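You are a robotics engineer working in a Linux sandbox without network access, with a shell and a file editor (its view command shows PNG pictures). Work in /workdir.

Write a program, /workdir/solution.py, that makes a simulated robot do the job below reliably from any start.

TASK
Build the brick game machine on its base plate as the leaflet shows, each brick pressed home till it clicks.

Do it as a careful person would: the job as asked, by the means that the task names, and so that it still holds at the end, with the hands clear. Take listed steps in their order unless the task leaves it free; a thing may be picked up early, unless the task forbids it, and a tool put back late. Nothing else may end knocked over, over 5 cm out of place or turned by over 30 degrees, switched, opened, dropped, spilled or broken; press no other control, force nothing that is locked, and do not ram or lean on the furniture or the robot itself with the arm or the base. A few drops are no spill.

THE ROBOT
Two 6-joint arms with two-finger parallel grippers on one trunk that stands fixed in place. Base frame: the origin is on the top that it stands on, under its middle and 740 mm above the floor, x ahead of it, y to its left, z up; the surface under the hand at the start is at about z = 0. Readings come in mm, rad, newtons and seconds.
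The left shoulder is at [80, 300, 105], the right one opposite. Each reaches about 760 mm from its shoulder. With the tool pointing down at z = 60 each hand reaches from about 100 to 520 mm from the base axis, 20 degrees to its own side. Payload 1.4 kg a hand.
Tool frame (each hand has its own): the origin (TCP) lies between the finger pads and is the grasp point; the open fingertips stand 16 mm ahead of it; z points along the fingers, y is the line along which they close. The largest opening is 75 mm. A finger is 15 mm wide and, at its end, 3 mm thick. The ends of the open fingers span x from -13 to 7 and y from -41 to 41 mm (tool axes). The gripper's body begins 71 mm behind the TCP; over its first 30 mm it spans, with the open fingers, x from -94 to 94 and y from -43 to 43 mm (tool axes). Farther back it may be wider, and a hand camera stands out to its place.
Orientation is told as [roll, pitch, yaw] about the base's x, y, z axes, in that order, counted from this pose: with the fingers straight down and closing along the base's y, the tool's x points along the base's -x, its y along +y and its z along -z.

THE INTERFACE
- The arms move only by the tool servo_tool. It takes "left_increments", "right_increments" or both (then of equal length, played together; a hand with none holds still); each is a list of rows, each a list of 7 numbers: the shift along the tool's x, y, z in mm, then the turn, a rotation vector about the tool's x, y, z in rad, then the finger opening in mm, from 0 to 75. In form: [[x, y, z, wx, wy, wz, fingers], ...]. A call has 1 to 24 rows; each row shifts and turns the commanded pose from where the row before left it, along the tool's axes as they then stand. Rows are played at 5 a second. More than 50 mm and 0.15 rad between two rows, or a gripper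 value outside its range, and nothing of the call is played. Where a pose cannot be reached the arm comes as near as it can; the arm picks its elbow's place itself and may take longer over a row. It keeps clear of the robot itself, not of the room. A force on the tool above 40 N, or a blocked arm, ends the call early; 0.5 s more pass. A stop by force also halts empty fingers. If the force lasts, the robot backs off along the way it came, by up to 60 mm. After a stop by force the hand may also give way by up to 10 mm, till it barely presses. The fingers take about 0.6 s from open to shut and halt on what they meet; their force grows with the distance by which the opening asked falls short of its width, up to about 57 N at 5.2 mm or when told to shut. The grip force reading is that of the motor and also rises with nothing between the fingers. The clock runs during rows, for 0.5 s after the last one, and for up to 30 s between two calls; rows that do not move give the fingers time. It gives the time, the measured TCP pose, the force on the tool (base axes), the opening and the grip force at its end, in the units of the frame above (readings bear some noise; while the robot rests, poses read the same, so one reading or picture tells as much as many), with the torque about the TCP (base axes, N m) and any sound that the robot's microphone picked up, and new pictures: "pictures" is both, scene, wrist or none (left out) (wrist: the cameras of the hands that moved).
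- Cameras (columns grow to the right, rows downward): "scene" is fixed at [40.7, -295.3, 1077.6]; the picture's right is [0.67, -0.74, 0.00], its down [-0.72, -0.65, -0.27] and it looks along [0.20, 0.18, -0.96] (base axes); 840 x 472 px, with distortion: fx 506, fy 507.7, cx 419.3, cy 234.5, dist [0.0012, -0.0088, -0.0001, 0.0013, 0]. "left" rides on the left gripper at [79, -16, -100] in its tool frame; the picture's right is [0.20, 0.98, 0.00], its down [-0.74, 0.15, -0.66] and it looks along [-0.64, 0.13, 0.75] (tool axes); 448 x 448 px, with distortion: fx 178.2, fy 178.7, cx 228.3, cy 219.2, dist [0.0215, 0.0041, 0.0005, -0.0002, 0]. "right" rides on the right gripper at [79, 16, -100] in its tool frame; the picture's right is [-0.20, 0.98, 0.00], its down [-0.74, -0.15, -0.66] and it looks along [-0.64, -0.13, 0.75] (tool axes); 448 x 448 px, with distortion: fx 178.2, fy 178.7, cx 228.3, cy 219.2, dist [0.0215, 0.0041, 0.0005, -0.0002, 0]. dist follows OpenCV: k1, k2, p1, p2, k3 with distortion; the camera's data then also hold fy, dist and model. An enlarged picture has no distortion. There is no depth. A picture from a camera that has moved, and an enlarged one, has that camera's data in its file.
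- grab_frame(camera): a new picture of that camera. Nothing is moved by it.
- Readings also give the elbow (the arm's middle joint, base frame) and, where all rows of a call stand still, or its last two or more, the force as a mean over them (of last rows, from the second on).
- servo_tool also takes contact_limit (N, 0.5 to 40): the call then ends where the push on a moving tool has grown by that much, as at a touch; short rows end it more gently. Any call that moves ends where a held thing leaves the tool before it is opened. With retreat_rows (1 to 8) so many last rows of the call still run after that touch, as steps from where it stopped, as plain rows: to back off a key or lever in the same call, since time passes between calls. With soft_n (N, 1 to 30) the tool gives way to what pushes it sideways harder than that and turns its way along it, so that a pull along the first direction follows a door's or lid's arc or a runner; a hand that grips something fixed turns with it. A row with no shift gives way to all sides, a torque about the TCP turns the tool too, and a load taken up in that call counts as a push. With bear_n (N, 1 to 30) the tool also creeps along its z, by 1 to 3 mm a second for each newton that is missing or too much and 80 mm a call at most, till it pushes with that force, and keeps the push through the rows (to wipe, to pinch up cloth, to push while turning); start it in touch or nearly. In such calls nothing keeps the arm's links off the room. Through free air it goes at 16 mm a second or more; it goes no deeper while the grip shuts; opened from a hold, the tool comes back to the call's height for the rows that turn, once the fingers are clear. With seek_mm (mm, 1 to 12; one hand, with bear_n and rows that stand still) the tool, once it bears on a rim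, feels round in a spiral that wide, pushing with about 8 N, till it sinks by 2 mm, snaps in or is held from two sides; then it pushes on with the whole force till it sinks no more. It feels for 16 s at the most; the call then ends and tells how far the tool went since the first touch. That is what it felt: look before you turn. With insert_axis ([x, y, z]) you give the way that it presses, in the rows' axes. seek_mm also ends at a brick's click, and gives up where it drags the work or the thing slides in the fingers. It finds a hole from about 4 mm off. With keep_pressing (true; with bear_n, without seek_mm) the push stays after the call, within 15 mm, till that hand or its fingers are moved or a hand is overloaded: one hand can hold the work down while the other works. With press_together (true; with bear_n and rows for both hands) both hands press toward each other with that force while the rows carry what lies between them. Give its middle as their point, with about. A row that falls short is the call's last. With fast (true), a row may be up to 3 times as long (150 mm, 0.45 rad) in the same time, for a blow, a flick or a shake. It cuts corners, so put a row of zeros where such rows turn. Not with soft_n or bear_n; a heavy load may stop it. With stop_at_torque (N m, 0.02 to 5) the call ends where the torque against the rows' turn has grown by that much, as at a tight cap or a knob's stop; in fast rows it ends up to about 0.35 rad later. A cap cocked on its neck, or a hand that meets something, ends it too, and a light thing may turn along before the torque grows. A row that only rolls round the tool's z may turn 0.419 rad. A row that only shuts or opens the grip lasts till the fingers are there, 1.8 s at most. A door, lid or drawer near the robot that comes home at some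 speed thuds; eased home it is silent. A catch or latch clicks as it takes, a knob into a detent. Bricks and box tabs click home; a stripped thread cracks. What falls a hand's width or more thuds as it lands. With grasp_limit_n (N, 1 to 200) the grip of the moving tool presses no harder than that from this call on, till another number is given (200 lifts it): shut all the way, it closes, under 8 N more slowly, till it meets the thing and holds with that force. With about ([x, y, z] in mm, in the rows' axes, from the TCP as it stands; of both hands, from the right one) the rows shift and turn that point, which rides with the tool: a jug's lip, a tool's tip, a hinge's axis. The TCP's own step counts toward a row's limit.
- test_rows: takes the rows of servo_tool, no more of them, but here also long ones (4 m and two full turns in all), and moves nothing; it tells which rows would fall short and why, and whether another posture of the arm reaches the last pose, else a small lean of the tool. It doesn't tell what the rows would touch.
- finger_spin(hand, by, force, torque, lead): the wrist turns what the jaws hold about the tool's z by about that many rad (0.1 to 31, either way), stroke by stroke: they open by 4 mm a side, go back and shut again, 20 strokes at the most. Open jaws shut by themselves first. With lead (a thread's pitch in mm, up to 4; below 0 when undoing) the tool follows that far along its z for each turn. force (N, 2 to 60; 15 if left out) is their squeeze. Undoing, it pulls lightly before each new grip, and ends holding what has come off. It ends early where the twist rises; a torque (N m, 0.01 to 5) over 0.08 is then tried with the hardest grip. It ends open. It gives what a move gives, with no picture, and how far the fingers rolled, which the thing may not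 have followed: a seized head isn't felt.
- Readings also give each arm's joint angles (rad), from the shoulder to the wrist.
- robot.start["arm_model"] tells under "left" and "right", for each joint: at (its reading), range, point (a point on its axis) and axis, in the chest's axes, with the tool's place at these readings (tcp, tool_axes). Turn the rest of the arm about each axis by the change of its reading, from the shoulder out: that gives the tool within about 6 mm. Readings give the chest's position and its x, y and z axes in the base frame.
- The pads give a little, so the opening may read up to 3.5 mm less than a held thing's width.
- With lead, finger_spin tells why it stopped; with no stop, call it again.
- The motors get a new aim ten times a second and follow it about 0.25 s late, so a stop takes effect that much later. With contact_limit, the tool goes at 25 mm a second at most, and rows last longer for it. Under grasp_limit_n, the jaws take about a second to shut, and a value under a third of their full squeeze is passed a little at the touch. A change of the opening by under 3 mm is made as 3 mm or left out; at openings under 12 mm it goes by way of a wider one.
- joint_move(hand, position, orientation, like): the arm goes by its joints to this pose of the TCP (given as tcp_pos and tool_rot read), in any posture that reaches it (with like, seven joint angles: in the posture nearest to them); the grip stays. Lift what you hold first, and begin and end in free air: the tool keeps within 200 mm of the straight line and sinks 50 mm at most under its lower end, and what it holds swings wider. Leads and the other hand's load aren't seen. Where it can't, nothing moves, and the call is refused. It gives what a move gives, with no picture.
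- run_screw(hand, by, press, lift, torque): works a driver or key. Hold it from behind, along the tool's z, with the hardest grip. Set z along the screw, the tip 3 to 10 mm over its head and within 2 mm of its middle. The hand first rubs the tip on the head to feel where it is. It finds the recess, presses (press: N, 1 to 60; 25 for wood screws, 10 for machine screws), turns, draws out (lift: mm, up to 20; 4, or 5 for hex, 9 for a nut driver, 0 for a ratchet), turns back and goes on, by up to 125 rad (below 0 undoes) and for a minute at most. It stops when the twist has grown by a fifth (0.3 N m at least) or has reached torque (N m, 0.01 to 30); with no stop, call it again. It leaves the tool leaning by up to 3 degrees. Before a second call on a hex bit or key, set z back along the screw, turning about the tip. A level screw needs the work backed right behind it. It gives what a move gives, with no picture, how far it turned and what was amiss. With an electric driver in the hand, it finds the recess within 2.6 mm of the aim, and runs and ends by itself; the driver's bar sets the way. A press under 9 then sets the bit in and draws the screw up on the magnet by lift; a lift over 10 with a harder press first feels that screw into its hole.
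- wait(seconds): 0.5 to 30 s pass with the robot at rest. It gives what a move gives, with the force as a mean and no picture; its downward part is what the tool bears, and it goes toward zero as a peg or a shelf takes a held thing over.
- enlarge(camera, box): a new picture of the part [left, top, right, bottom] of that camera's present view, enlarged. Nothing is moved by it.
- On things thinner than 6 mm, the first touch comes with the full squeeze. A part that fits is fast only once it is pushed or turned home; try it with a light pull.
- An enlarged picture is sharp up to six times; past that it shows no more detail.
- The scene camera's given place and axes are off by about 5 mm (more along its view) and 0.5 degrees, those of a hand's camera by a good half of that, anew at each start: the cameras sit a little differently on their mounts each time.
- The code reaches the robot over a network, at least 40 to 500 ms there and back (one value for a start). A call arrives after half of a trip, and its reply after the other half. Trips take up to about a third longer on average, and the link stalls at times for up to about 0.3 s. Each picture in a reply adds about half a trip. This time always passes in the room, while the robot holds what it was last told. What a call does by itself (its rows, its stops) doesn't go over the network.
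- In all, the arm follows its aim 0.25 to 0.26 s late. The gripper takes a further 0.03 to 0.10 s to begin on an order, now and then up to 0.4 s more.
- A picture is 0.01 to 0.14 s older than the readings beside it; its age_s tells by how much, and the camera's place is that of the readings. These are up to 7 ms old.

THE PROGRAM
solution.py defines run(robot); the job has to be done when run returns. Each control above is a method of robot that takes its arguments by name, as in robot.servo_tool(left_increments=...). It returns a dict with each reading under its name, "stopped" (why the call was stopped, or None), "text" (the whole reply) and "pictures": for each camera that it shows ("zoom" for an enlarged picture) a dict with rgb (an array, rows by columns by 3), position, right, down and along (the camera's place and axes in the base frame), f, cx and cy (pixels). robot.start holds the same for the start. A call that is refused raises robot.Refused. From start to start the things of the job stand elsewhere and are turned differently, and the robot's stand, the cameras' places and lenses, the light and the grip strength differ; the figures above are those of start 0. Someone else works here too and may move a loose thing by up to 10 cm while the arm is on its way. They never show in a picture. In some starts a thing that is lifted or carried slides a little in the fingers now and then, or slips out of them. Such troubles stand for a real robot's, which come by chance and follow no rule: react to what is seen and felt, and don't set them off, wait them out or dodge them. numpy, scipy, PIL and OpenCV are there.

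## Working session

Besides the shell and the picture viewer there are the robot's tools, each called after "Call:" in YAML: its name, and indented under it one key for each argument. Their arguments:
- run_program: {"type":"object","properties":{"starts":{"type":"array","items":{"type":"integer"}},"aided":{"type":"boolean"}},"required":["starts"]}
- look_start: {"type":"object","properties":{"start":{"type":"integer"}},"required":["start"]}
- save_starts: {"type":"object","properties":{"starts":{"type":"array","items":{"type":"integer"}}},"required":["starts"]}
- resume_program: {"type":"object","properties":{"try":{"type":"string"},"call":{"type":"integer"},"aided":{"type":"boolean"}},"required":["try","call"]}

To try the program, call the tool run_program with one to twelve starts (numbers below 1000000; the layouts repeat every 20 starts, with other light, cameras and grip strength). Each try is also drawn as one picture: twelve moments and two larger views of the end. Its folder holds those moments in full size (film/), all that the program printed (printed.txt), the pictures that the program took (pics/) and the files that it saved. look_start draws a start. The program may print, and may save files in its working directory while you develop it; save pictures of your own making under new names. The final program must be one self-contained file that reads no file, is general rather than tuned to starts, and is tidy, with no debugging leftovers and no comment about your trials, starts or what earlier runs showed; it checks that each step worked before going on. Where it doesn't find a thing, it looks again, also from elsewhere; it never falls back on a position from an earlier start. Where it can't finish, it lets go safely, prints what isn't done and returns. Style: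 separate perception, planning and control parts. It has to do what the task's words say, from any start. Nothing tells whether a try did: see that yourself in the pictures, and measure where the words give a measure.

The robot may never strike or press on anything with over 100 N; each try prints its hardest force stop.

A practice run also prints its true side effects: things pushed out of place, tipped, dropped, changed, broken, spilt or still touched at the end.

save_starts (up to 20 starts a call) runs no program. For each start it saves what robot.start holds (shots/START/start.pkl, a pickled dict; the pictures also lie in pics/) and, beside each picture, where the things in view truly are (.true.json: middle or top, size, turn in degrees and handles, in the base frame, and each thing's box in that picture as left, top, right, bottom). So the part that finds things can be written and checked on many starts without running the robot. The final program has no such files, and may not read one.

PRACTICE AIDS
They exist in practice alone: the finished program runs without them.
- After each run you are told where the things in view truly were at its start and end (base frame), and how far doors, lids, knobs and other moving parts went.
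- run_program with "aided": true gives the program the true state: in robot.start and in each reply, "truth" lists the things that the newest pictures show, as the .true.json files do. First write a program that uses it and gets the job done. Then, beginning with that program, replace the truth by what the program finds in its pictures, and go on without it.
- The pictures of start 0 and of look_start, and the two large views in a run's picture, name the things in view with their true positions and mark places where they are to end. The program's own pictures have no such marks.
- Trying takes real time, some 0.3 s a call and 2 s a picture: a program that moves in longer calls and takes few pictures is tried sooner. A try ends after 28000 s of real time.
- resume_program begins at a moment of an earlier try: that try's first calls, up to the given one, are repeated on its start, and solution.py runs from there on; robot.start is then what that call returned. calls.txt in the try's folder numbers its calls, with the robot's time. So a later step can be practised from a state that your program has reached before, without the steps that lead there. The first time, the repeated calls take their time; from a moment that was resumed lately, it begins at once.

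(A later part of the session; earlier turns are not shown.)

Call:
run_program:
  starts: [901,902,904,906,909,910,911,912,913,914,916,919]

```text
start 901: the program ran to its end; ended at 1691 s after 1074 calls; force stops 0; side effects: none; picture: runs/056_start901/film.png
truly, at the start (base frame, mm): grey base plate middle [390.0, -184.0, 14.0], turned 28.0 degrees; purple two-by-four brick middle [539.0, 45.0, 18.0], turned -5.0 degrees; purple two-by-four brick middle [334.0, 195.0, 12.0], turned 175.0 degrees; black two-by-two brick middle [385.0, -41.0, 21.0], turned -55.0 degrees; purple two-by-four brick middle [253.0, 147.0, 21.0], turned 60.0 degrees; purple one-by-two brick middle [273.0, -602.0, 21.0], turned -28.0 degrees; purple one-by-two brick middle [299.0, -346.0, 21.0], turned 157.0 degrees; purple two-by-four brick middle [492.0, -73.0, 21.0], turned -88.0 degrees; purple two-by-four brick middle [392.0, 82.0, 21.0], turned -73.0 degrees; purple one-by-four brick middle [102.0, -477.0, 12.0], turned -103.0 degrees; teal two-by-four sloped brick middle [369.0, -556.0, 21.0], turned -166.0 degrees; black two-by-four building plate middle [357.0, -430.0, 14.0], turned 54.0 degrees; white one-by-two building plate middle [162.0, 82.0, 5.0], turned -43.0 degrees; teal two-by-four brick middle [385.0, -291.0, 21.0], turned 172.0 degrees; purple one-by-four brick middle [222.0, -141.0, 20.0], turned 154.0 degrees; yellow two-by-four brick middle [433.0, -489.0, 21.0], turned 63.0 degrees
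truly, at the end (base frame, mm): grey base plate middle [395.0, -181.0, 14.0], turned 29.0 degrees; purple two-by-four brick middle [403.0, -195.0, 66.0], turned 30.0 degrees; purple two-by-four brick middle [388.0, -167.0, 66.0], turned 30.0 degrees; black two-by-two brick middle [381.0, -189.0, 46.0], turned -61.0 degrees; purple two-by-four brick middle [409.0, -173.0, 27.0], turned -61.0 degrees; purple one-by-two brick middle [393.0, -210.0, 46.0], turned -150.0 degrees; purple one-by-two brick middle [370.0, -168.0, 46.0], turned 29.0 degrees; purple two-by-four brick middle [381.0, -189.0, 27.0], turned -61.0 degrees; purple two-by-four brick middle [409.0, -173.0, 46.0], turned 119.0 degrees; teal two-by-four sloped brick middle [395.0, -181.0, 85.0], turned -151.0 degrees; black two-by-four building plate middle [368.0, -197.0, 78.0], turned 119.0 degrees; red round brick middle [349.0, -180.0, 91.0], turned 178.0 degrees; white one-by-two building plate middle [368.0, -214.0, 85.0], turned -61.0 degrees; teal two-by-four brick middle [409.0, -173.0, 104.0], turned -60.0 degrees; yellow two-by-four brick middle [396.0, -181.0, 123.0], turned 120.0 degrees; purple two-by-four building plate middle [410.0, -173.0, 136.0], turned -60.0 degrees
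Step 2: the purple 2x4 brick is on
Step 2: the purple 2x4 brick is on
Step 3: the purple 2x4 brick is on
Step 3: the black 2x2 brick is on
Step 4: the purple 1x2 brick is on
Step 4: the purple 1x2 brick is on
Step 5: the purple 2x4 brick is on
Step 5: the purple 2x4 brick is on
Step 6: the purple 1x4 brick is on
Step 6: the teal sloped brick is on
Step 7: the black 2x4 plate is on
Step 8: the white 1x2 plate is on
Step 8: the red round brick is on
Step 9: the teal 2x4 brick is on
Step 10: the purple 1x4 brick is on
Step 10: the yellow 2x4 brick is on
Step 11: the purple 2x4 plate is on

start 902: the program ran to its end; ended at 1989 s after 1425 calls; force stops 0; side effects: none; picture: runs/056_start902/film.png
truly, at the start (base frame, mm): grey base plate middle [340.0, -116.0, 14.0], turned -88.0 degrees; purple two-by-four brick middle [438.0, 128.0, 21.0], turned 87.0 degrees; purple two-by-four brick middle [443.0, 301.0, 18.0], turned 143.0 degrees; black two-by-two brick middle [330.0, -11.0, 21.0], turned 81.0 degrees; purple two-by-four brick middle [264.0, 306.0, 12.0], turned -3.0 degrees; purple one-by-two brick middle [303.0, -430.0, 21.0], turned -151.0 degrees; purple one-by-two brick middle [173.0, -194.0, 12.0], turned 88.0 degrees; purple two-by-four brick middle [457.0, -51.0, 21.0], turned -81.0 degrees; purple two-by-four brick middle [334.0, 63.0, 21.0], turned -70.0 degrees; teal two-by-four sloped brick middle [457.0, -388.0, 21.0], turned 108.0 degrees; black two-by-four building plate middle [396.0, -223.0, 14.0], turned -54.0 degrees; red round brick middle [100.0, 133.0, 12.0], turned -161.0 degrees; white one-by-two building plate middle [270.0, -219.0, 14.0], turned 167.0 degrees; teal two-by-four brick middle [340.0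, -363.0, 21.0], turned 89.0 degrees; purple one-by-four brick middle [262.0, 21.0, 21.0], turned -29.0 degrees; yellow two-by-four brick middle [317.0, -500.0, 21.0], turned 134.0 degrees
truly, at the end (base frame, mm): grey base plate middle [339.0, -110.0, 14.0], turned -89.0 degrees; purple two-by-four brick middle [355.0, -110.0, 46.0], turned 91.0 degrees; purple two-by-four brick middle [340.0, -126.0, 66.0], turned 1.0 degrees; purple two-by-four brick middle [339.0, -94.0, 66.0], turned -179.0 degrees; purple two-by-four brick middle [355.0, -110.0, 27.0], turned -89.0 degrees; purple one-by-four brick middle [363.0, -109.0, 123.0], turned -89.0 degrees; teal two-by-four sloped brick middle [339.0, -110.0, 85.0], turned -179.0 degrees; black two-by-four building plate middle [307.0, -111.0, 78.0], turned -89.0 degrees; red round brick middle [299.0, -87.0, 91.0], turned 69.0 degrees; white one-by-two building plate middle [300.0, -127.0, 85.0], turned 91.0 degrees; teal two-by-four brick middle [355.0, -109.0, 104.0], turned -89.0 degrees; purple one-by-four brick middle [363.0, -109.0, 85.0], turned 91.0 degrees; yellow two-by-four brick middle [339.0, -110.0, 123.0], turned 91.0 degrees; purple two-by-four building plate middle [355.0, -109.0, 136.0], turned 91.0 degrees; beige project board middle [376.0, -115.0, 5.0], turned -90.0 degrees
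Step 2: the purple 2x4 brick is on
Step 2: the purple 2x4 brick is on
Step 3: the purple 2x4 brick is on
Step 3: the black 2x2 brick is on
Step 4: the purple 1x2 brick is on
Setback: the fingers did not come into line with the purple 1x2 brick
Step 4: the purple 1x2 brick is on
Step 5: the purple 2x4 brick is on
Step 5: the purple 2x4 brick is on
Step 6: the purple 1x4 brick is on
Step 6: the teal sloped brick is on
Step 7: the black 2x4 plate is on
Step 8: the white 1x2 plate is on
Step 8: the red round brick is on
Step 9: the teal 2x4 brick is on
Step 10: the purple 1x4 brick is on
Step 10: the yellow 2x4 brick is on
Step 11: the purple 2x4 plate is on

start 904: the program ran to its end; ended at 1877 s after 1402 calls; force stops 0; side effects: none; picture: runs/056_start904/film.png
truly, at the start (base frame, mm): grey base plate middle [381.0, -220.0, 14.0], turned -79.0 degrees; purple two-by-four brick middle [344.0, 196.0, 17.0], turned -180.0 degrees; purple two-by-four brick middle [508.0, 108.0, 21.0], turned -21.0 degrees; black two-by-two brick middle [340.0, 131.0, 21.0], turned 77.0 degrees; purple two-by-four brick middle [457.0, 201.0, 18.0], turned 73.0 degrees; purple one-by-two brick middle [94.0, -429.0, 12.0], turned 9.0 degrees; purple one-by-two brick middle [135.0, -310.0, 12.0], turned 59.0 degrees; purple two-by-four brick middle [489.0, -247.0, 21.0], turned -84.0 degrees; purple two-by-four brick middle [363.0, -84.0, 21.0], turned 48.0 degrees; purple one-by-four brick middle [151.0, -543.0, 12.0], turned 91.0 degrees; teal two-by-four sloped brick middle [418.0, -545.0, 21.0], turned -175.0 degrees; black two-by-four building plate middle [383.0, -462.0, 14.0], turned 125.0 degrees; red round brick middle [113.0, -54.0, 12.0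], turned 41.0 degrees; white one-by-two building plate middle [154.0, -9.0, 5.0], turned -173.0 degrees; teal two-by-four brick middle [359.0, -343.0, 21.0], turned 89.0 degrees; yellow two-by-four brick middle [347.0, -557.0, 21.0], turned -9.0 degrees
truly, at the end (base frame, mm): grey base plate middle [388.0, -214.0, 14.0], turned -80.0 degrees; purple two-by-four brick middle [404.0, -211.0, 46.0], turned -80.0 degrees; purple two-by-four brick middle [391.0, -229.0, 66.0], turned 10.0 degrees; black two-by-two brick middle [373.0, -216.0, 46.0], turned 10.0 degrees; purple two-by-four brick middle [386.0, -198.0, 66.0], turned -170.0 degrees; purple one-by-two brick middle [368.0, -193.0, 46.0], turned -170.0 degrees; purple one-by-two brick middle [377.0, -240.0, 46.0], turned 10.0 degrees; purple two-by-four brick middle [373.0, -216.0, 27.0], turned -80.0 degrees; purple two-by-four brick middle [404.0, -211.0, 27.0], turned 100.0 degrees; purple one-by-four brick middle [412.0, -209.0, 85.0], turned 100.0 degrees; teal two-by-four sloped brick middle [389.0, -213.0, 85.0], turned -170.0 degrees; black two-by-four building plate middle [357.0, -219.0, 78.0], turned 100.0 degrees; red round brick middle [345.0, -197.0, 91.0], turned -115.0 degrees; white one-by-two building plate middle [352.0, -236.0, 85.0], turned 100.0 degrees; teal two-by-four brick middle [404.0, -211.0, 104.0], turned 100.0 degrees; purple one-by-four brick middle [412.0, -209.0, 123.0], turned -80.0 degrees
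Step 2: the purple 2x4 brick is on
Step 2: the purple 2x4 brick is on
Step 3: the purple 2x4 brick is on
Step 3: the black 2x2 brick is on
Step 4: the purple 1x2 brick is on
Step 4: the purple 1x2 brick is on
Step 5: the purple 2x4 brick is on
Step 5: the purple 2x4 brick is on
Step 6: the purple 1x4 brick is on
Step 6: the teal sloped brick is on
Step 7: the black 2x4 plate is on
Step 8: the white 1x2 plate is on
Step 8: the red round brick is on
Step 9: the teal 2x4 brick is on
Step 10: the purple 1x4 brick is on
Step 10: the yellow 2x4 brick is on
Step 11: the purple 2x4 plate is on

start 906: the program ran to its end; ended at 1929 s after 1214 calls; force stops 0; side effects: none; picture: runs/056_start906/film.png
truly, at the start (base frame, mm): grey base plate middle [271.0, -157.0, 14.0], turned -178.0 degrees; purple two-by-four brick middle [481.0, 171.0, 19.0], turned -112.0 degrees; purple two-by-four brick middle [341.0, 217.0, 21.0], turned -137.0 degrees; black two-by-two brick middle [292.0, -36.0, 21.0], turned -127.0 degrees; purple two-by-four brick middle [392.0, 293.0, 17.0], turned 1.0 degrees; purple one-by-two brick middle [249.0, -450.0, 21.0], turned -39.0 degrees; purple one-by-two brick middle [137.0, -86.0, 12.0], turned -26.0 degrees; purple two-by-four brick middle [403.0, -129.0, 21.0], turned 18.0 degrees; purple two-by-four brick middle [272.0, 98.0, 21.0], turned 92.0 degrees; purple one-by-four brick middle [177.0, -417.0, 21.0], turned 120.0 degrees; teal two-by-four sloped brick middle [286.0, -373.0, 21.0], turned 27.0 degrees; black two-by-four building plate middle [345.0, -301.0, 14.0], turned -169.0 degrees; red round brick middle [161.0, -235.0, 8.0], turned -92.0 degrees; white one-by-two building plate middle [196.0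, 225.0, 14.0], turned 168.0 degrees; teal two-by-four brick middle [271.0, -271.0, 21.0], turned 93.0 degrees; purple one-by-four brick middle [81.0, 146.0, 12.0], turned -159.0 degrees
truly, at the end (base frame, mm): grey base plate middle [269.0, -154.0, 14.0], turned 178.0 degrees; purple two-by-four brick middle [268.0, -170.0, 66.0], turned 178.0 degrees; purple two-by-four brick middle [285.0, -154.0, 46.0], turned 88.0 degrees; purple two-by-four brick middle [269.0, -138.0, 66.0], turned 178.0 degrees; purple one-by-four brick middle [293.0, -155.0, 85.0], turned -92.0 degrees; teal two-by-four sloped brick middle [269.0, -154.0, 85.0], turned 178.0 degrees; black two-by-four building plate middle [237.0, -153.0, 78.0], turned -92.0 degrees; red round brick middle [229.0, -129.0, 91.0], turned 116.0 degrees; white one-by-two building plate middle [228.0, -169.0, 85.0], turned 89.0 degrees; teal two-by-four brick middle [285.0, -154.0, 104.0], turned -92.0 degrees; purple one-by-four brick middle [293.0, -155.0, 123.0], turned -92.0 degrees; yellow two-by-four brick middle [269.0, -154.0, 123.0], turned 88.0 degrees; purple two-by-four building plate middle [284.0, -154.0, 136.0], turned -92.0 degrees; beige project board middle [325.0, -121.0, 5.0], turned -90.0 degrees
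Step 2: the purple 2x4 brick is on
Step 2: the purple 2x4 brick is on
Step 3: the purple 2x4 brick is on
Step 3: the black 2x2 brick is on
Setback: the purple 1x2 brick does not lie as it was seen before
Step 4: the purple 1x2 brick is on
Step 4: the purple 1x2 brick is on
Step 5: the purple 2x4 brick is on
Step 5: the purple 2x4 brick is on
Step 6: the purple 1x4 brick is on
Step 6: the teal sloped brick is on
Step 7: the black 2x4 plate is on
Step 8: the white 1x2 plate is on
Setback: the fingers closed to 0 mm on the red round brick
Step 8: the red round brick is on
Step 9: the teal 2x4 brick is on
Step 10: the purple 1x4 brick is on
Step 10: the yellow 2x4 brick is on
Step 11: the purple 2x4 plate is on

start 909: the program ran to its end; ended at 1813 s after 1239 calls; force stops 0; side effects: none; picture: runs/056_start909/film.png
truly, at the start (base frame, mm): grey base plate middle [362.0, -28.0, 14.0], turned 39.0 degrees; purple two-by-four brick middle [371.0, 323.0, 21.0], turned 16.0 degrees; purple two-by-four brick middle [473.0, 171.0, 21.0], turned 75.0 degrees; black two-by-two brick middle [367.0, 101.0, 21.0], turned -92.0 degrees; purple two-by-four brick middle [523.0, 305.0, 21.0], turned 62.0 degrees; purple one-by-two brick middle [243.0, -346.0, 21.0], turned -141.0 degrees; purple one-by-two brick middle [191.0, -85.0, 12.0], turned -126.0 degrees; purple two-by-four brick middle [513.0, -108.0, 21.0], turned -97.0 degrees; purple two-by-four brick middle [326.0, 210.0, 21.0], turned 168.0 degrees; purple one-by-four brick middle [207.0, -430.0, 17.0], turned 130.0 degrees; teal two-by-four sloped brick middle [410.0, -349.0, 21.0], turned -46.0 degrees; black two-by-four building plate middle [406.0, -166.0, 14.0], turned 74.0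 degrees; white one-by-two building plate middle [138.0, -135.0, 5.0], turned -75.0 degrees; teal two-by-four brick middle [318.0, -173.0, 21.0], turned 155.0 degrees; purple one-by-four brick middle [179.0, 106.0, 12.0], turned -170.0 degrees; yellow two-by-four brick middle [340.0, -440.0, 21.0], turned -104.0 degrees
truly, at the end (base frame, mm): grey base plate middle [356.0, -21.0, 14.0], turned 39.0 degrees; purple two-by-four brick middle [344.0, -31.0, 27.0], turned 129.0 degrees; purple two-by-four brick middle [369.0, -11.0, 46.0], turned -51.0 degrees; black two-by-two brick middle [344.0, -31.0, 46.0], turned 39.0 degrees; purple two-by-four brick middle [346.0, -8.0, 66.0], turned 39.0 degrees; purple one-by-two brick middle [329.0, -12.0, 46.0], turned -142.0 degrees; purple two-by-four brick middle [366.0, -33.0, 66.0], turned 39.0 degrees; purple two-by-four brick middle [369.0, -11.0, 27.0], turned 129.0 degrees; purple one-by-four brick middle [375.0, -6.0, 123.0], turned -51.0 degrees; teal two-by-four sloped brick middle [356.0, -21.0, 85.0], turned -141.0 degrees; black two-by-four building plate middle [331.0, -41.0, 78.0], turned 129.0 degrees; red round brick middle [310.0, -27.0, 91.0], turned -89.0 degrees; white one-by-two building plate middle [335.0, -58.0, 85.0], turned -51.0 degrees; teal two-by-four brick middle [369.0, -11.0, 104.0], turned 129.0 degrees; purple one-by-four brick middle [375.0, -6.0, 85.0], turned 129.0 degrees; yellow two-by-four brick middle [356.0, -21.0, 123.0], turned -51.0 degrees
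Step 2: the purple 2x4 brick is on
Step 2: the purple 2x4 brick is on
Step 3: the purple 2x4 brick is on
Setback: the black 2x2 brick does not lie as it was seen before
Step 3: the black 2x2 brick is on
Step 4: the purple 1x2 brick is on
Step 4: the purple 1x2 brick is on
Step 5: the purple 2x4 brick is on
Step 5: the purple 2x4 brick is on
Step 6: the purple 1x4 brick is on
Step 6: the teal sloped brick is on
Step 7: the black 2x4 plate is on
Step 8: the white 1x2 plate is on
Step 8: the red round brick is on
Step 9: the teal 2x4 brick is on
Step 10: the purple 1x4 brick is on
Step 10: the yellow 2x4 brick is on
Step 11: the purple 2x4 plate is on

start 910: the program ran to its end; ended at 1989 s after 1477 calls; force stops 0; side effects: none; picture: runs/056_start910/film.png
truly, at the start (base frame, mm): grey base plate middle [349.0, -151.0, 14.0], turned -106.0 degrees; purple two-by-four brick middle [539.0, 191.0, 18.0], turned -43.0 degrees; purple two-by-four brick middle [314.0, 91.0, 21.0], turned 52.0 degrees; black two-by-two brick middle [269.0, 275.0, 21.0], turned -37.0 degrees; purple two-by-four brick middle [503.0, 275.0, 21.0], turned -19.0 degrees; purple one-by-two brick middle [215.0, -193.0, 18.0], turned 144.0 degrees; purple two-by-four brick middle [446.0, -5.0, 21.0], turned -127.0 degrees; purple two-by-four brick middle [407.0, 293.0, 19.0], turned 96.0 degrees; purple one-by-four brick middle [211.0, -354.0, 18.0], turned -162.0 degrees; teal two-by-four sloped brick middle [312.0, -401.0, 21.0], turned -177.0 degrees; black two-by-four building plate middle [443.0, -359.0, 14.0], turned -84.0 degrees; red round brick middle [197.0, 86.0, 12.0], turned 88.0 degrees; white one-by-two building plate middle [102.0, 147.0,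 5.0], turned -172.0 degrees; teal two-by-four brick middle [365.0, -52.0, 21.0], turned -165.0 degrees; purple one-by-four brick middle [145.0, 44.0, 12.0], turned 134.0 degrees; yellow two-by-four brick middle [375.0, -398.0, 21.0], turned 96.0 degrees
truly, at the end (base frame, mm): grey base plate middle [392.0, -134.0, 14.0], turned -105.0 degrees; purple two-by-four brick middle [388.0, -149.0, 66.0], turned -15.0 degrees; purple two-by-four brick middle [408.0, -138.0, 27.0], turned 75.0 degrees; black two-by-two brick middle [377.0, -130.0, 46.0], turned -105.0 degrees; purple two-by-four brick middle [408.0, -138.0, 46.0], turned -105.0 degrees; purple one-by-two brick middle [383.0, -106.0, 46.0], turned 164.0 degrees; purple one-by-two brick middle [370.0, -153.0, 46.0], turned -15.0 degrees; purple two-by-four brick middle [377.0, -130.0, 27.0], turned -105.0 degrees; purple two-by-four brick middle [396.0, -118.0, 66.0], turned -16.0 degrees; purple one-by-four brick middle [415.0, -140.0, 85.0], turned -106.0 degrees; teal two-by-four sloped brick middle [392.0, -134.0, 85.0], turned 165.0 degrees; black two-by-four building plate middle [361.0, -125.0, 78.0], turned -105.0 degrees; red round brick middle [360.0, -100.0, 91.0], turned 143.0 degrees; white one-by-two building plate middle [349.0, -138.0, 85.0], turned 74.0 degrees; teal two-by-four brick middle [408.0, -138.0, 104.0], turned 74.0 degrees; purple one-by-four brick middle [415.0, -140.0, 123.0], turned 75.0 degrees
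Step 2: the purple 2x4 brick is on
Setback: the purple 2x4 brick was lost from sight
Step 2: the purple 2x4 brick is on
Step 3: the purple 2x4 brick is on
Setback: the black 2x2 brick pushes the model along
Step 3: the black 2x2 brick is on
Step 4: the purple 1x2 brick is on
Step 4: the purple 1x2 brick is on
Step 5: the purple 2x4 brick is on
Step 5: the purple 2x4 brick is on
Setback: the purple 1x4 brick does not lie as it was seen before
Step 6: the purple 1x4 brick is on
Step 6: the teal sloped brick is on
Step 7: the black 2x4 plate is on
Setback: the fingers did not come into line with the white 1x2 plate
Step 8: the white 1x2 plate is on
Step 8: the red round brick is on
Setback: the teal 2x4 brick was lost from sight
Step 9: the teal 2x4 brick is on
Step 10: the purple 1x4 brick is on
Step 10: the yellow 2x4 brick is on
Step 11: the purple 2x4 plate is on
Not confirmed: 2 of the parts gave no click, even when pressed again

start 911: the program ran to its end; ended at 1989 s after 1298 calls; force stops 0; side effects: none; picture: runs/056_start911/film.png
truly, at the start (base frame, mm): grey base plate middle [330.0, -62.0, 14.0], turned 86.0 degrees; purple two-by-four brick middle [445.0, 290.0, 20.0], turned -124.0 degrees; purple two-by-four brick middle [371.0, 275.0, 21.0], turned 90.0 degrees; black two-by-two brick middle [399.0, 34.0, 21.0], turned -59.0 degrees; purple two-by-four brick middle [520.0, 167.0, 21.0], turned 84.0 degrees; purple one-by-two brick middle [288.0, -460.0, 21.0], turned 150.0 degrees; purple one-by-two brick middle [199.0, -23.0, 8.0], turned -92.0 degrees; purple two-by-four brick middle [481.0, 71.0, 21.0], turned -3.0 degrees; purple two-by-four brick middle [427.0, 190.0, 21.0], turned -37.0 degrees; purple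 one-by-four brick middle [96.0, -459.0, 12.0], turned 2.0 degrees; teal two-by-four sloped brick middle [313.0, -387.0, 21.0], turned -174.0 degrees; black two-by-four building plate middle [335.0, -201.0, 14.0], turned 65.0 degrees; red round brick middle [187.0, -228.0, 12.0], turned -60.0 degrees; white one-by-two building plate middle [218.0, 132.0, 12.0], turned 170.0 degrees; teal two-by-four brick middle [488.0, -348.0, 21.0], turned 131.0 degrees; purple one-by-four brick middle [230.0, 214.0, 21.0], turned 118.0 degrees
truly, at the end (base frame, mm): grey base plate middle [334.0, -61.0, 14.0], turned 87.0 degrees; purple two-by-four brick middle [335.0, -45.0, 66.0], turned 177.0 degrees; purple two-by-four brick middle [318.0, -60.0, 27.0], turned 87.0 degrees; purple two-by-four brick middle [333.0, -77.0, 66.0], turned -3.0 degrees; purple one-by-two brick middle [317.0, -84.0, 46.0], turned -3.0 degrees; purple two-by-four brick middle [350.0, -62.0, 46.0], turned -93.0 degrees; purple two-by-four brick middle [350.0, -62.0, 27.0], turned -93.0 degrees; purple one-by-four brick middle [358.0, -62.0, 85.0], turned 87.0 degrees; teal two-by-four sloped brick middle [334.0, -61.0, 85.0], turned 177.0 degrees; black two-by-four building plate middle [302.0, -59.0, 78.0], turned 87.0 degrees; red round brick middle [295.0, -35.0, 91.0], turned 27.0 degrees; white one-by-two building plate middle [293.0, -75.0, 85.0], turned -93.0 degrees; teal two-by-four brick middle [350.0, -62.0, 104.0], turned -93.0 degrees; purple one-by-four brick middle [358.0, -62.0, 123.0], turned 87.0 degrees; yellow two-by-four brick middle [334.0, -61.0, 123.0], turned -93.0 degrees; purple two-by-four building plate middle [350.0, -62.0, 136.0], turned 87.0 degrees
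Step 2: the purple 2x4 brick is on
Step 2: the purple 2x4 brick is on
Step 3: the purple 2x4 brick is on
Step 3: the black 2x2 brick is on
Step 4: the purple 1x2 brick is on
Step 4: the purple 1x2 brick is on
Step 5: the purple 2x4 brick is on
Step 5: the purple 2x4 brick is on
Step 6: the purple 1x4 brick is on
Step 6: the teal sloped brick is on
Step 7: the black 2x4 plate is on
Setback: the fingers did not come into line with the white 1x2 plate
Setback: the white 1x2 plate cannot be seated as it is held
Setback: the fingers did not come into line with the white 1x2 plate
Step 8: the white 1x2 plate is on
Step 8: the red round brick is on
Step 9: the teal 2x4 brick is on
Step 10: the purple 1x4 brick is on
Step 10: the yellow 2x4 brick is on
Step 11: the purple 2x4 plate is on

start 912: the program ran to its end; ended at 1839 s after 1295 calls; force stops 0; side effects: none; picture: runs/056_start912/film.png
truly, at the start (base frame, mm): grey base plate middle [336.0, -84.0, 14.0], turned 91.0 degrees; purple two-by-four brick middle [383.0, 24.0, 21.0], turned -68.0 degrees; purple two-by-four brick middle [371.0, 117.0, 21.0], turned 85.0 degrees; black two-by-two brick middle [385.0, -165.0, 21.0], turned -162.0 degrees; purple two-by-four brick middle [459.0, 239.0, 21.0], turned -48.0 degrees; purple one-by-two brick middle [243.0, -485.0, 21.0], turned -126.0 degrees; purple one-by-two brick middle [232.0, -82.0, 21.0], turned 88.0 degrees; purple two-by-four brick middle [458.0, -121.0, 21.0], turned -173.0 degrees; purple two-by-four brick middle [322.0, 104.0, 21.0], turned 92.0 degrees; purple one-by-four brick middle [146.0, -349.0, 12.0], turned -105.0 degrees; teal two-by-four sloped brick middle [396.0, -444.0, 21.0], turned 95.0 degrees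; black two-by-four building plate middle [472.0, -405.0, 14.0], turned -63.0 degrees; red round brick middle [144.0, 189.0, 12.0], turned 52.0 degrees; teal two-by-four brick middle [321.0, -266.0, 21.0], turned 93.0 degrees; purple one-by-four brick middle [124.0, 78.0, 12.0], turned 135.0 degrees; yellow two-by-four brick middle [311.0, -191.0, 21.0], turned -168.0 degrees
truly, at the end (base frame, mm): grey base plate middle [367.0, -71.0, 14.0], turned 91.0 degrees; purple two-by-four brick middle [351.0, -71.0, 27.0], turned -89.0 degrees; purple two-by-four brick middle [367.0, -55.0, 66.0], turned -179.0 degrees; purple two-by-four brick middle [383.0, -70.0, 46.0], turned -89.0 degrees; purple one-by-two brick middle [352.0, -95.0, 46.0], turned 1.0 degrees; purple one-by-two brick middle [351.0, -47.0, 46.0], turned -179.0 degrees; purple two-by-four brick middle [383.0, -70.0, 27.0], turned -89.0 degrees; purple two-by-four brick middle [368.0, -87.0, 66.0], turned -179.0 degrees; purple one-by-four brick middle [392.0, -70.0, 123.0], turned -89.0 degrees; teal two-by-four sloped brick middle [367.0, -71.0, 85.0], turned -179.0 degrees; black two-by-four building plate middle [335.0, -71.0, 78.0], turned -89.0 degrees; red round brick middle [327.0, -48.0, 91.0], turned -99.0 degrees; white one-by-two building plate middle [328.0, -88.0, 85.0], turned 91.0 degrees; teal two-by-four brick middle [384.0, -70.0, 104.0], turned 91.0 degrees; purple one-by-four brick middle [391.0, -70.0, 85.0], turned 91.0 degrees; yellow two-by-four brick middle [368.0, -71.0, 123.0], turned -89.0 degrees
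Setback: the base plate was moved while it was measured
Step 2: the purple 2x4 brick is on
Step 2: the purple 2x4 brick is on
Step 3: the purple 2x4 brick is on
Step 3: the black 2x2 brick is on
Setback: the fingers did not come into line with the purple 1x2 brick
Step 4: the purple 1x2 brick is on
Step 4: the purple 1x2 brick is on
Step 5: the purple 2x4 brick is on
Step 5: the purple 2x4 brick is on
Step 6: the purple 1x4 brick is on
Step 6: the teal sloped brick is on
Step 7: the black 2x4 plate is on
Step 8: the white 1x2 plate is on
Step 8: the red round brick is on
Step 9: the teal 2x4 brick is on
Step 10: the purple 1x4 brick is on
Step 10: the yellow 2x4 brick is on
Step 11: the purple 2x4 plate is on

start 913: the program ran to its end; ended at 2466 s after 1353 calls; force stops 0; side effects: none; picture: runs/056_start913/film.png
truly, at the start (base frame, mm): grey base plate middle [399.0, 40.0, 14.0], turned -32.0 degrees; purple two-by-four brick middle [330.0, 429.0, 21.0], turned -58.0 degrees; purple two-by-four brick middle [394.0, 280.0, 21.0], turned 76.0 degrees; black two-by-two brick middle [325.0, 324.0, 21.0], turned -135.0 degrees; purple two-by-four brick middle [247.0, 432.0, 21.0], turned -155.0 degrees; purple one-by-two brick middle [215.0, -273.0, 17.0], turned -33.0 degrees; purple one-by-two brick middle [205.0, -91.0, 8.0], turned 59.0 degrees; purple two-by-four brick middle [485.0, 227.0, 21.0], turned -4.0 degrees; purple two-by-four brick middle [489.0, 410.0, 21.0], turned -135.0 degrees; purple one-by-four brick middle [235.0, -338.0, 21.0], turned 79.0 degrees; teal two-by-four sloped brick middle [320.0, -214.0, 21.0], turned 0.0 degrees; black two-by-four building plate middle [432.0, -225.0, 14.0], turned 180.0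 degrees; red round brick middle [309.0, 197.0, 21.0], turned 166.0 degrees; white one-by-two building plate middle [200.0, 160.0, 5.0], turned 30.0 degrees; teal two-by-four brick middle [321.0, -116.0, 21.0], turned 93.0 degrees; purple one-by-four brick middle [279.0, 153.0, 21.0], turned -22.0 degrees
truly, at the end (base frame, mm): grey base plate middle [408.0, 47.0, 14.0], turned -30.0 degrees; purple two-by-four brick middle [422.0, 38.0, 27.0], turned -120.0 degrees; purple two-by-four brick middle [394.0, 55.0, 27.0], turned 60.0 degrees; black two-by-two brick middle [394.0, 55.0, 46.0], turned 150.0 degrees; purple two-by-four brick middle [400.0, 33.0, 66.0], turned -30.0 degrees; purple one-by-two brick middle [382.0, 34.0, 46.0], turned -30.0 degrees; purple two-by-four brick middle [422.0, 38.0, 46.0], turned -120.0 degrees; purple two-by-four brick middle [416.0, 60.0, 66.0], turned 149.0 degrees; purple one-by-four brick middle [235.0, -338.0, 21.0], turned 79.0 degrees; teal two-by-four sloped brick middle [408.0, 46.0, 85.0], turned 150.0 degrees; black two-by-four building plate middle [380.0, 63.0, 78.0], turned -120.0 degrees; red round brick middle [309.0, 197.0, 21.0], turned 166.0 degrees; white one-by-two building plate middle [152.0, 3.0, 5.0], turned 62.0 degrees; teal two-by-four brick middle [321.0, -116.0, 21.0], turned 93.0 degrees; purple one-by-four brick middle [428.0, 34.0, 85.0], turned 60.0 degrees; yellow two-by-four brick middle [356.0, -333.0, 21.0], turned 161.0 degrees
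Step 2: the purple 2x4 brick is on
Step 2: the purple 2x4 brick is on
Step 3: the purple 2x4 brick is on
Step 3: the black 2x2 brick is on
Step 4: the purple 1x2 brick is on
Step 4: the purple 1x2 brick is on
Step 5: the purple 2x4 brick is on
Step 5: the purple 2x4 brick is on
Step 6: the purple 1x4 brick is on
Step 6: the teal sloped brick is on
Step 7: the black 2x4 plate is on
Setback: the fingers did not come into line with the white 1x2 plate
Setback: the fingers did not come into line with the white 1x2 plate
Setback: the fingers did not come into line with the white 1x2 plate
Setback: the fingers did not come into line with the white 1x2 plate
Setback: the fingers did not come into line with the white 1x2 plate
Setback: the fingers closed to 0 mm on the white 1x2 plate
Setback: the right arm was stopped: stopped in row 5 (right hand): the held thing left the tool; the commanded pose is now the measured one
Setback: the fingers closed to 0 mm on the white 1x2 plate
Setback: a part of the model has come loose
Giving up: too many tries have failed
Not done: the white 1x2 plate of step 8 is not built in
Not done: the red round brick of step 8 is not built in
Not done: the teal 2x4 brick of step 9 is not built in
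Not done: the purple 1x4 brick of step 10 is not built in
Not done: the yellow 2x4 brick of step 10 is not built in
Not done: the purple 2x4 plate of step 11 is not built in

start 914: the program ran to its end; ended at 2790 s after 1705 calls; force stops 0; side effects: none; picture: runs/056_start914/film.png
truly, at the start (base frame, mm): grey base plate middle [382.0, -222.0, 14.0], turned -18.0 degrees; purple two-by-four brick middle [320.0, 88.0, 21.0], turned 54.0 degrees; purple two-by-four brick middle [382.0, -112.0, 21.0], turned 82.0 degrees; black two-by-two brick middle [395.0, 35.0, 21.0], turned -146.0 degrees; purple two-by-four brick middle [473.0, 82.0, 21.0], turned 143.0 degrees; purple one-by-two brick middle [192.0, -554.0, 12.0], turned 143.0 degrees; purple one-by-two brick middle [218.0, -268.0, 8.0], turned 104.0 degrees; purple two-by-four brick middle [484.0, -18.0, 21.0], turned 118.0 degrees; purple two-by-four brick middle [326.0, -7.0, 21.0], turned 93.0 degrees; purple one-by-four brick middle [99.0, -515.0, 12.0], turned -52.0 degrees; teal two-by-four sloped brick middle [447.0, -551.0, 21.0], turned 9.0 degrees; black two-by-four building plate middle [479.0, -465.0, 14.0], turned 163.0 degrees; red round brick middle [258.0, -155.0, 21.0], turned -152.0 degrees; white one-by-two building plate middle [150.0, -291.0, 5.0], turned 11.0 degrees; teal two-by-four brick middle [395.0, -313.0, 21.0], turned 3.0 degrees; purple one-by-four brick middle [205.0, -24.0, 8.0], turned 84.0 degrees
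truly, at the end (base frame, mm): grey base plate middle [381.0, -228.0, 14.0], turned -18.0 degrees; purple two-by-four brick middle [396.0, -232.0, 46.0], turned 72.0 degrees; purple two-by-four brick middle [365.0, -223.0, 27.0], turned 72.0 degrees; black two-by-two brick middle [365.0, -223.0, 46.0], turned 162.0 degrees; purple two-by-four brick middle [376.0, -243.0, 66.0], turned 162.0 degrees; purple one-by-two brick middle [373.0, -200.0, 46.0], turned -18.0 degrees; purple one-by-two brick middle [358.0, -246.0, 46.0], turned -18.0 degrees; purple two-by-four brick middle [396.0, -232.0, 27.0], turned 72.0 degrees; purple one-by-four brick middle [403.0, -235.0, 85.0], turned 72.0 degrees; teal two-by-four sloped brick middle [381.0, -228.0, 85.0], turned 162.0 degrees; black two-by-four building plate middle [350.0, -218.0, 78.0], turned -108.0 degrees; red round brick middle [258.0, -155.0, 21.0], turned -152.0 degrees; white one-by-two building plate middle [131.0, -287.0, 5.0], turned 22.0 degrees; teal two-by-four brick middle [395.0, -313.0, 21.0], turned 3.0 degrees; purple one-by-four brick middle [205.0, -24.0, 8.0], turned 84.0 degrees; yellow two-by-four brick middle [360.0, -476.0, 21.0], turned -103.0 degrees
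Step 2: the purple 2x4 brick is on
Step 2: the purple 2x4 brick is on
Step 3: the purple 2x4 brick is on
Step 3: the black 2x2 brick is on
Step 4: the purple 1x2 brick is on
Step 4: the purple 1x2 brick is on
Step 5: the purple 2x4 brick is on
Step 5: the purple 2x4 brick is on
Step 6: the purple 1x4 brick is on
Step 6: the teal sloped brick is on
Step 7: the black 2x4 plate is on
Setback: the fingers closed to 0 mm on the white 1x2 plate
Setback: the white 1x2 plate does not lie as it was seen before
Giving up: too many tries have failed
Not done: the white 1x2 plate of step 8 is not built in
Not done: the red round brick of step 8 is not built in
Not done: the teal 2x4 brick of step 9 is not built in
Not done: the purple 1x4 brick of step 10 is not built in
Not done: the yellow 2x4 brick of step 10 is not built in
Not done: the purple 2x4 plate of step 11 is not built in

start 916: the program ran to its end; ended at 2316 s after 1626 calls; force stops 0; side effects: none; picture: runs/056_start916/film.png
truly, at the start (base frame, mm): grey base plate middle [265.0, -69.0, 14.0], turned -111.0 degrees; purple two-by-four brick middle [398.0, 352.0, 17.0], turned 9.0 degrees; purple two-by-four brick middle [277.0, 342.0, 19.0], turned 125.0 degrees; black two-by-two brick middle [274.0, -167.0, 21.0], turned -117.0 degrees; purple two-by-four brick middle [465.0, 215.0, 21.0], turned -3.0 degrees; purple one-by-two brick middle [211.0, -308.0, 21.0], turned -97.0 degrees; purple one-by-two brick middle [161.0, -268.0, 17.0], turned 149.0 degrees; purple two-by-four brick middle [409.0, 101.0, 21.0], turned 129.0 degrees; purple two-by-four brick middle [272.0, 154.0, 21.0], turned 92.0 degrees; purple one-by-four brick middle [154.0, -437.0, 8.0], turned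 78.0 degrees; teal two-by-four sloped brick middle [434.0, -305.0, 21.0], turned 84.0 degrees; black two-by-four building plate middle [286.0, -331.0, 14.0], turned 91.0 degrees; red round brick middle [147.0, 53.0, 8.0], turned 88.0 degrees; white one-by-two building plate middle [165.0, -5.0, 11.0], turned 132.0 degrees; teal two-by-four brick middle [371.0, -404.0, 21.0], turned -123.0 degrees; purple one-by-four brick middle [131.0, 103.0, 12.0], turned 3.0 degrees
truly, at the end (base frame, mm): grey base plate middle [270.0, -65.0, 14.0], turned -111.0 degrees; purple two-by-four brick middle [265.0, -80.0, 66.0], turned 159.0 degrees; purple two-by-four brick middle [276.0, -50.0, 66.0], turned -21.0 degrees; purple two-by-four brick middle [285.0, -71.0, 46.0], turned -111.0 degrees; purple one-by-two brick middle [247.0, -81.0, 46.0], turned -21.0 degrees; purple two-by-four brick middle [285.0, -71.0, 27.0], turned 69.0 degrees; purple two-by-four brick middle [255.0, -59.0, 27.0], turned 69.0 degrees; teal two-by-four sloped brick middle [270.0, -65.0, 85.0], turned 159.0 degrees; black two-by-four building plate middle [241.0, -53.0, 78.0], turned 69.0 degrees; red round brick middle [242.0, -28.0, 91.0], turned -163.0 degrees; white one-by-two building plate middle [227.0, -65.0, 85.0], turned -111.0 degrees; teal two-by-four brick middle [285.0, -70.0, 104.0], turned -111.0 degrees; yellow two-by-four brick middle [271.0, -65.0, 123.0], turned -111.0 degrees; purple two-by-four building plate middle [286.0, -70.0, 136.0], turned 69.0 degrees; beige project board middle [325.0, -65.0, 5.0], turned -90.0 degrees
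Step 2: the purple 2x4 brick is on
Step 2: the purple 2x4 brick is on
Step 3: the purple 2x4 brick is on
Step 3: the black 2x2 brick is on
Step 4: the purple 1x2 brick is on
Step 4: the purple 1x2 brick is on
Step 5: the purple 2x4 brick is on
Step 5: the purple 2x4 brick is on
Step 6: the purple 1x4 brick is on
Step 6: the teal sloped brick is on
Step 7: the black 2x4 plate is on
Step 8: the white 1x2 plate is on
Setback: the fingers closed to 0 mm on the red round brick
Setback: the fingers closed to 0 mm on the red round brick
Setback: the fingers closed to 0 mm on the red round brick
Setback: the fingers closed to 0 mm on the red round brick
Setback: the red round brick does not lie as it was seen before
Setback: the fingers closed to 0 mm on the red round brick
Step 8: the red round brick is on
Step 9: the teal 2x4 brick is on
Step 10: the purple 1x4 brick is on
Step 10: the yellow 2x4 brick is on
Step 11: the purple 2x4 plate is on

start 919: the program ran to its end; ended at 1379 s after 1099 calls; force stops 0; side effects: none; picture: runs/056_start919/film.png
truly, at the start (base frame, mm): grey base plate middle [366.0, 6.0, 14.0], turned 68.0 degrees; purple two-by-four brick middle [426.0, 350.0, 21.0], turned -15.0 degrees; purple two-by-four brick middle [238.0, 382.0, 21.0], turned 162.0 degrees; black two-by-two brick middle [313.0, 110.0, 21.0], turned 118.0 degrees; purple two-by-four brick middle [500.0, 312.0, 21.0], turned -110.0 degrees; purple one-by-two brick middle [302.0, -390.0, 21.0], turned -2.0 degrees; purple one-by-two brick middle [240.0, 25.0, 21.0], turned 174.0 degrees; purple two-by-four brick middle [508.0, 31.0, 21.0], turned 114.0 degrees; purple two-by-four brick middle [322.0, 204.0, 21.0], turned 92.0 degrees;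 purple one-by-four brick middle [209.0, -234.0, 12.0], turned -86.0 degrees; teal two-by-four sloped brick middle [319.0, -286.0, 21.0], turned -26.0 degrees; black two-by-four building plate middle [466.0, -260.0, 14.0], turned 15.0 degrees; red round brick middle [114.0, 186.0, 12.0], turned 128.0 degrees; white one-by-two building plate middle [170.0, -126.0, 5.0], turned -71.0 degrees; teal two-by-four brick middle [363.0, -165.0, 21.0], turned -78.0 degrees; purple one-by-four brick middle [239.0, 129.0, 21.0], turned -125.0 degrees
truly, at the end (base frame, mm): grey base plate middle [363.0, 16.0, 14.0], turned 74.0 degrees; purple two-by-four brick middle [378.0, 11.0, 46.0], turned -106.0 degrees; purple two-by-four brick middle [347.0, 20.0, 27.0], turned 74.0 degrees; black two-by-two brick middle [347.0, 20.0, 46.0], turned 74.0 degrees; purple two-by-four brick middle [367.0, 31.0, 66.0], turned 164.0 degrees; purple two-by-four brick middle [358.0, 0.0, 66.0], turned 164.0 degrees; purple two-by-four brick middle [378.0, 11.0, 27.0], turned 74.0 degrees; purple one-by-four brick middle [386.0, 9.0, 123.0], turned -106.0 degrees; teal two-by-four sloped brick middle [363.0, 16.0, 85.0], turned 164.0 degrees; black two-by-four building plate middle [332.0, 24.0, 78.0], turned 74.0 degrees; red round brick middle [331.0, 49.0, 91.0], turned -141.0 degrees; white one-by-two building plate middle [320.0, 11.0, 85.0], turned -106.0 degrees; teal two-by-four brick middle [378.0, 11.0, 104.0], turned -106.0 degrees; purple one-by-four brick middle [386.0, 9.0, 85.0], turned -106.0 degrees; yellow two-by-four brick middle [363.0, 16.0, 123.0], turned -106.0 degrees; purple two-by-four building plate middle [379.0, 11.0, 136.0], turned 74.0 degrees
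Step 2: the purple 2x4 brick is on
Step 2: the purple 2x4 brick is on
Step 3: the purple 2x4 brick is on
Setback: the black 2x2 brick does not lie as it was seen before
Step 3: the black 2x2 brick is on
Step 4: the purple 1x2 brick is on
Step 4: the purple 1x2 brick is on
Step 5: the purple 2x4 brick is on
Step 5: the purple 2x4 brick is on
Step 6: the purple 1x4 brick is on
Step 6: the teal sloped brick is on
Step 7: the black 2x4 plate is on
Setback: the fingers did not come into line with the white 1x2 plate
Step 8: the white 1x2 plate is on
Step 8: the red round brick is on
Step 9: the teal 2x4 brick is on
Step 10: the purple 1x4 brick is on
Step 10: the yellow 2x4 brick is on
Step 11: the purple 2x4 plate is on
```

```bash
cd /workdir; cat tmp/cs.py; ls runs/056_start914/pics | tail -3; ls runs/056_start914/pics | wc -l; ls runs/056_start913/pics | wc -l; cat runs/04[0168]_start*/dev.txt runs/051*/printed.txt | grep -a "Setback" | sed 's/.*Setback: //' | sed 's/[0-9]* mm/N mm/' | sort | uniq -c | sort -rn | head -30
```

```text
import sys,glob,json,cv2,numpy as np
run=sys.argv[1];lo,hi=int(sys.argv[2]),int(sys.argv[3]);gap=int(sys.argv[4]) if len(sys.argv)>4 else 4
d=f'/workdir/runs/{run}'
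calls=[int(l.split()[0]) for l in open(d+'/calls.txt') if 'enlarge' in l]
fs=sorted(glob.glob(d+'/pics/*_zoom.png'),key=lambda f:int(f.split('/')[-1].split('_')[0]))
assert len(fs)==len(calls)
ims=[]
for i,(c,f) in enumerate(zip(calls,fs)):
    if lo<=c<=hi and (i+1==len(calls) or calls[i+1]-c>=gap):
        im=cv2.resize(cv2.imread(f),(140,140),interpolation=cv2.INTER_AREA);cv2.putText(im,str(c),(2,14),0,.5,(255,255,255),1,cv2.LINE_AA);ims.append(im)
print(len(ims))
while len(ims)%10: ims.append(ims[0]*0)
cv2.imwrite('/workdir/tmp/a.png',np.vstack([np.hstack(ims[i:i+10]) for i in range(0,len(ims),10)]))
996_zoom.png
998_zoom.json
998_zoom.png
1094
662
     16 a part of the model has come loose
     11 the fingers closed to N mm on the red round brick
     10 the fingers did not come into line with the white 1x2 plate
      8 the purple 2x4 brick does not lie as it was seen before
      7 the purple 1x2 brick does not lie as it was seen before
      4 the red round brick does not lie as it was seen before
      3 the fingers did not come into line with the purple 1x2 brick
      2 the white 1x2 plate was lost from sight
      2 the teal sloped brick does not lie as it was seen before
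      2 the right arm fell short of its aim
      2 the fingers closed to N mm on the white 1x2 plate
      2 the black 2x4 plate does not lie as it was seen before
      2 the black 2x2 brick does not lie as it was seen before
      1 the yellow 2x4 brick does not lie as it was seen before
      1 the white 1x2 plate does not lie as it was seen before
      1 the teal 2x4 brick was lost from sight
      1 the teal 2x4 brick does not lie as it was seen before
      1 the right arm was stopped: stopped in row 5 (right hand): the held thing left the tool; the commanded pose is now the measured one
      1 the right arm was stopped: stopped in row 11 (right hand): the held thing left the tool; the commanded pose is now the measured one
      1 the right arm was stopped: stopped in row 10 (right hand): the held thing left the tool; the commanded pose is now the measured one
      1 the purple 1x4 brick does not lie as it was seen before
      1 the left arm was stopped: stopped in row 17 (left hand): the held thing left the tool; the commanded pose is now the measured one
      1 the fingers did not come into line with the yellow 2x4 brick
      1 the fingers did not come into line with the purple 2x4 plate
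      1 the fingers did not come into line with the purple 2x4 brick
      1 the black 2x2 brick pushes the model along
      1 the black 2x2 brick does not go onto its studs
      1 the base plate was moved while it was measured
```

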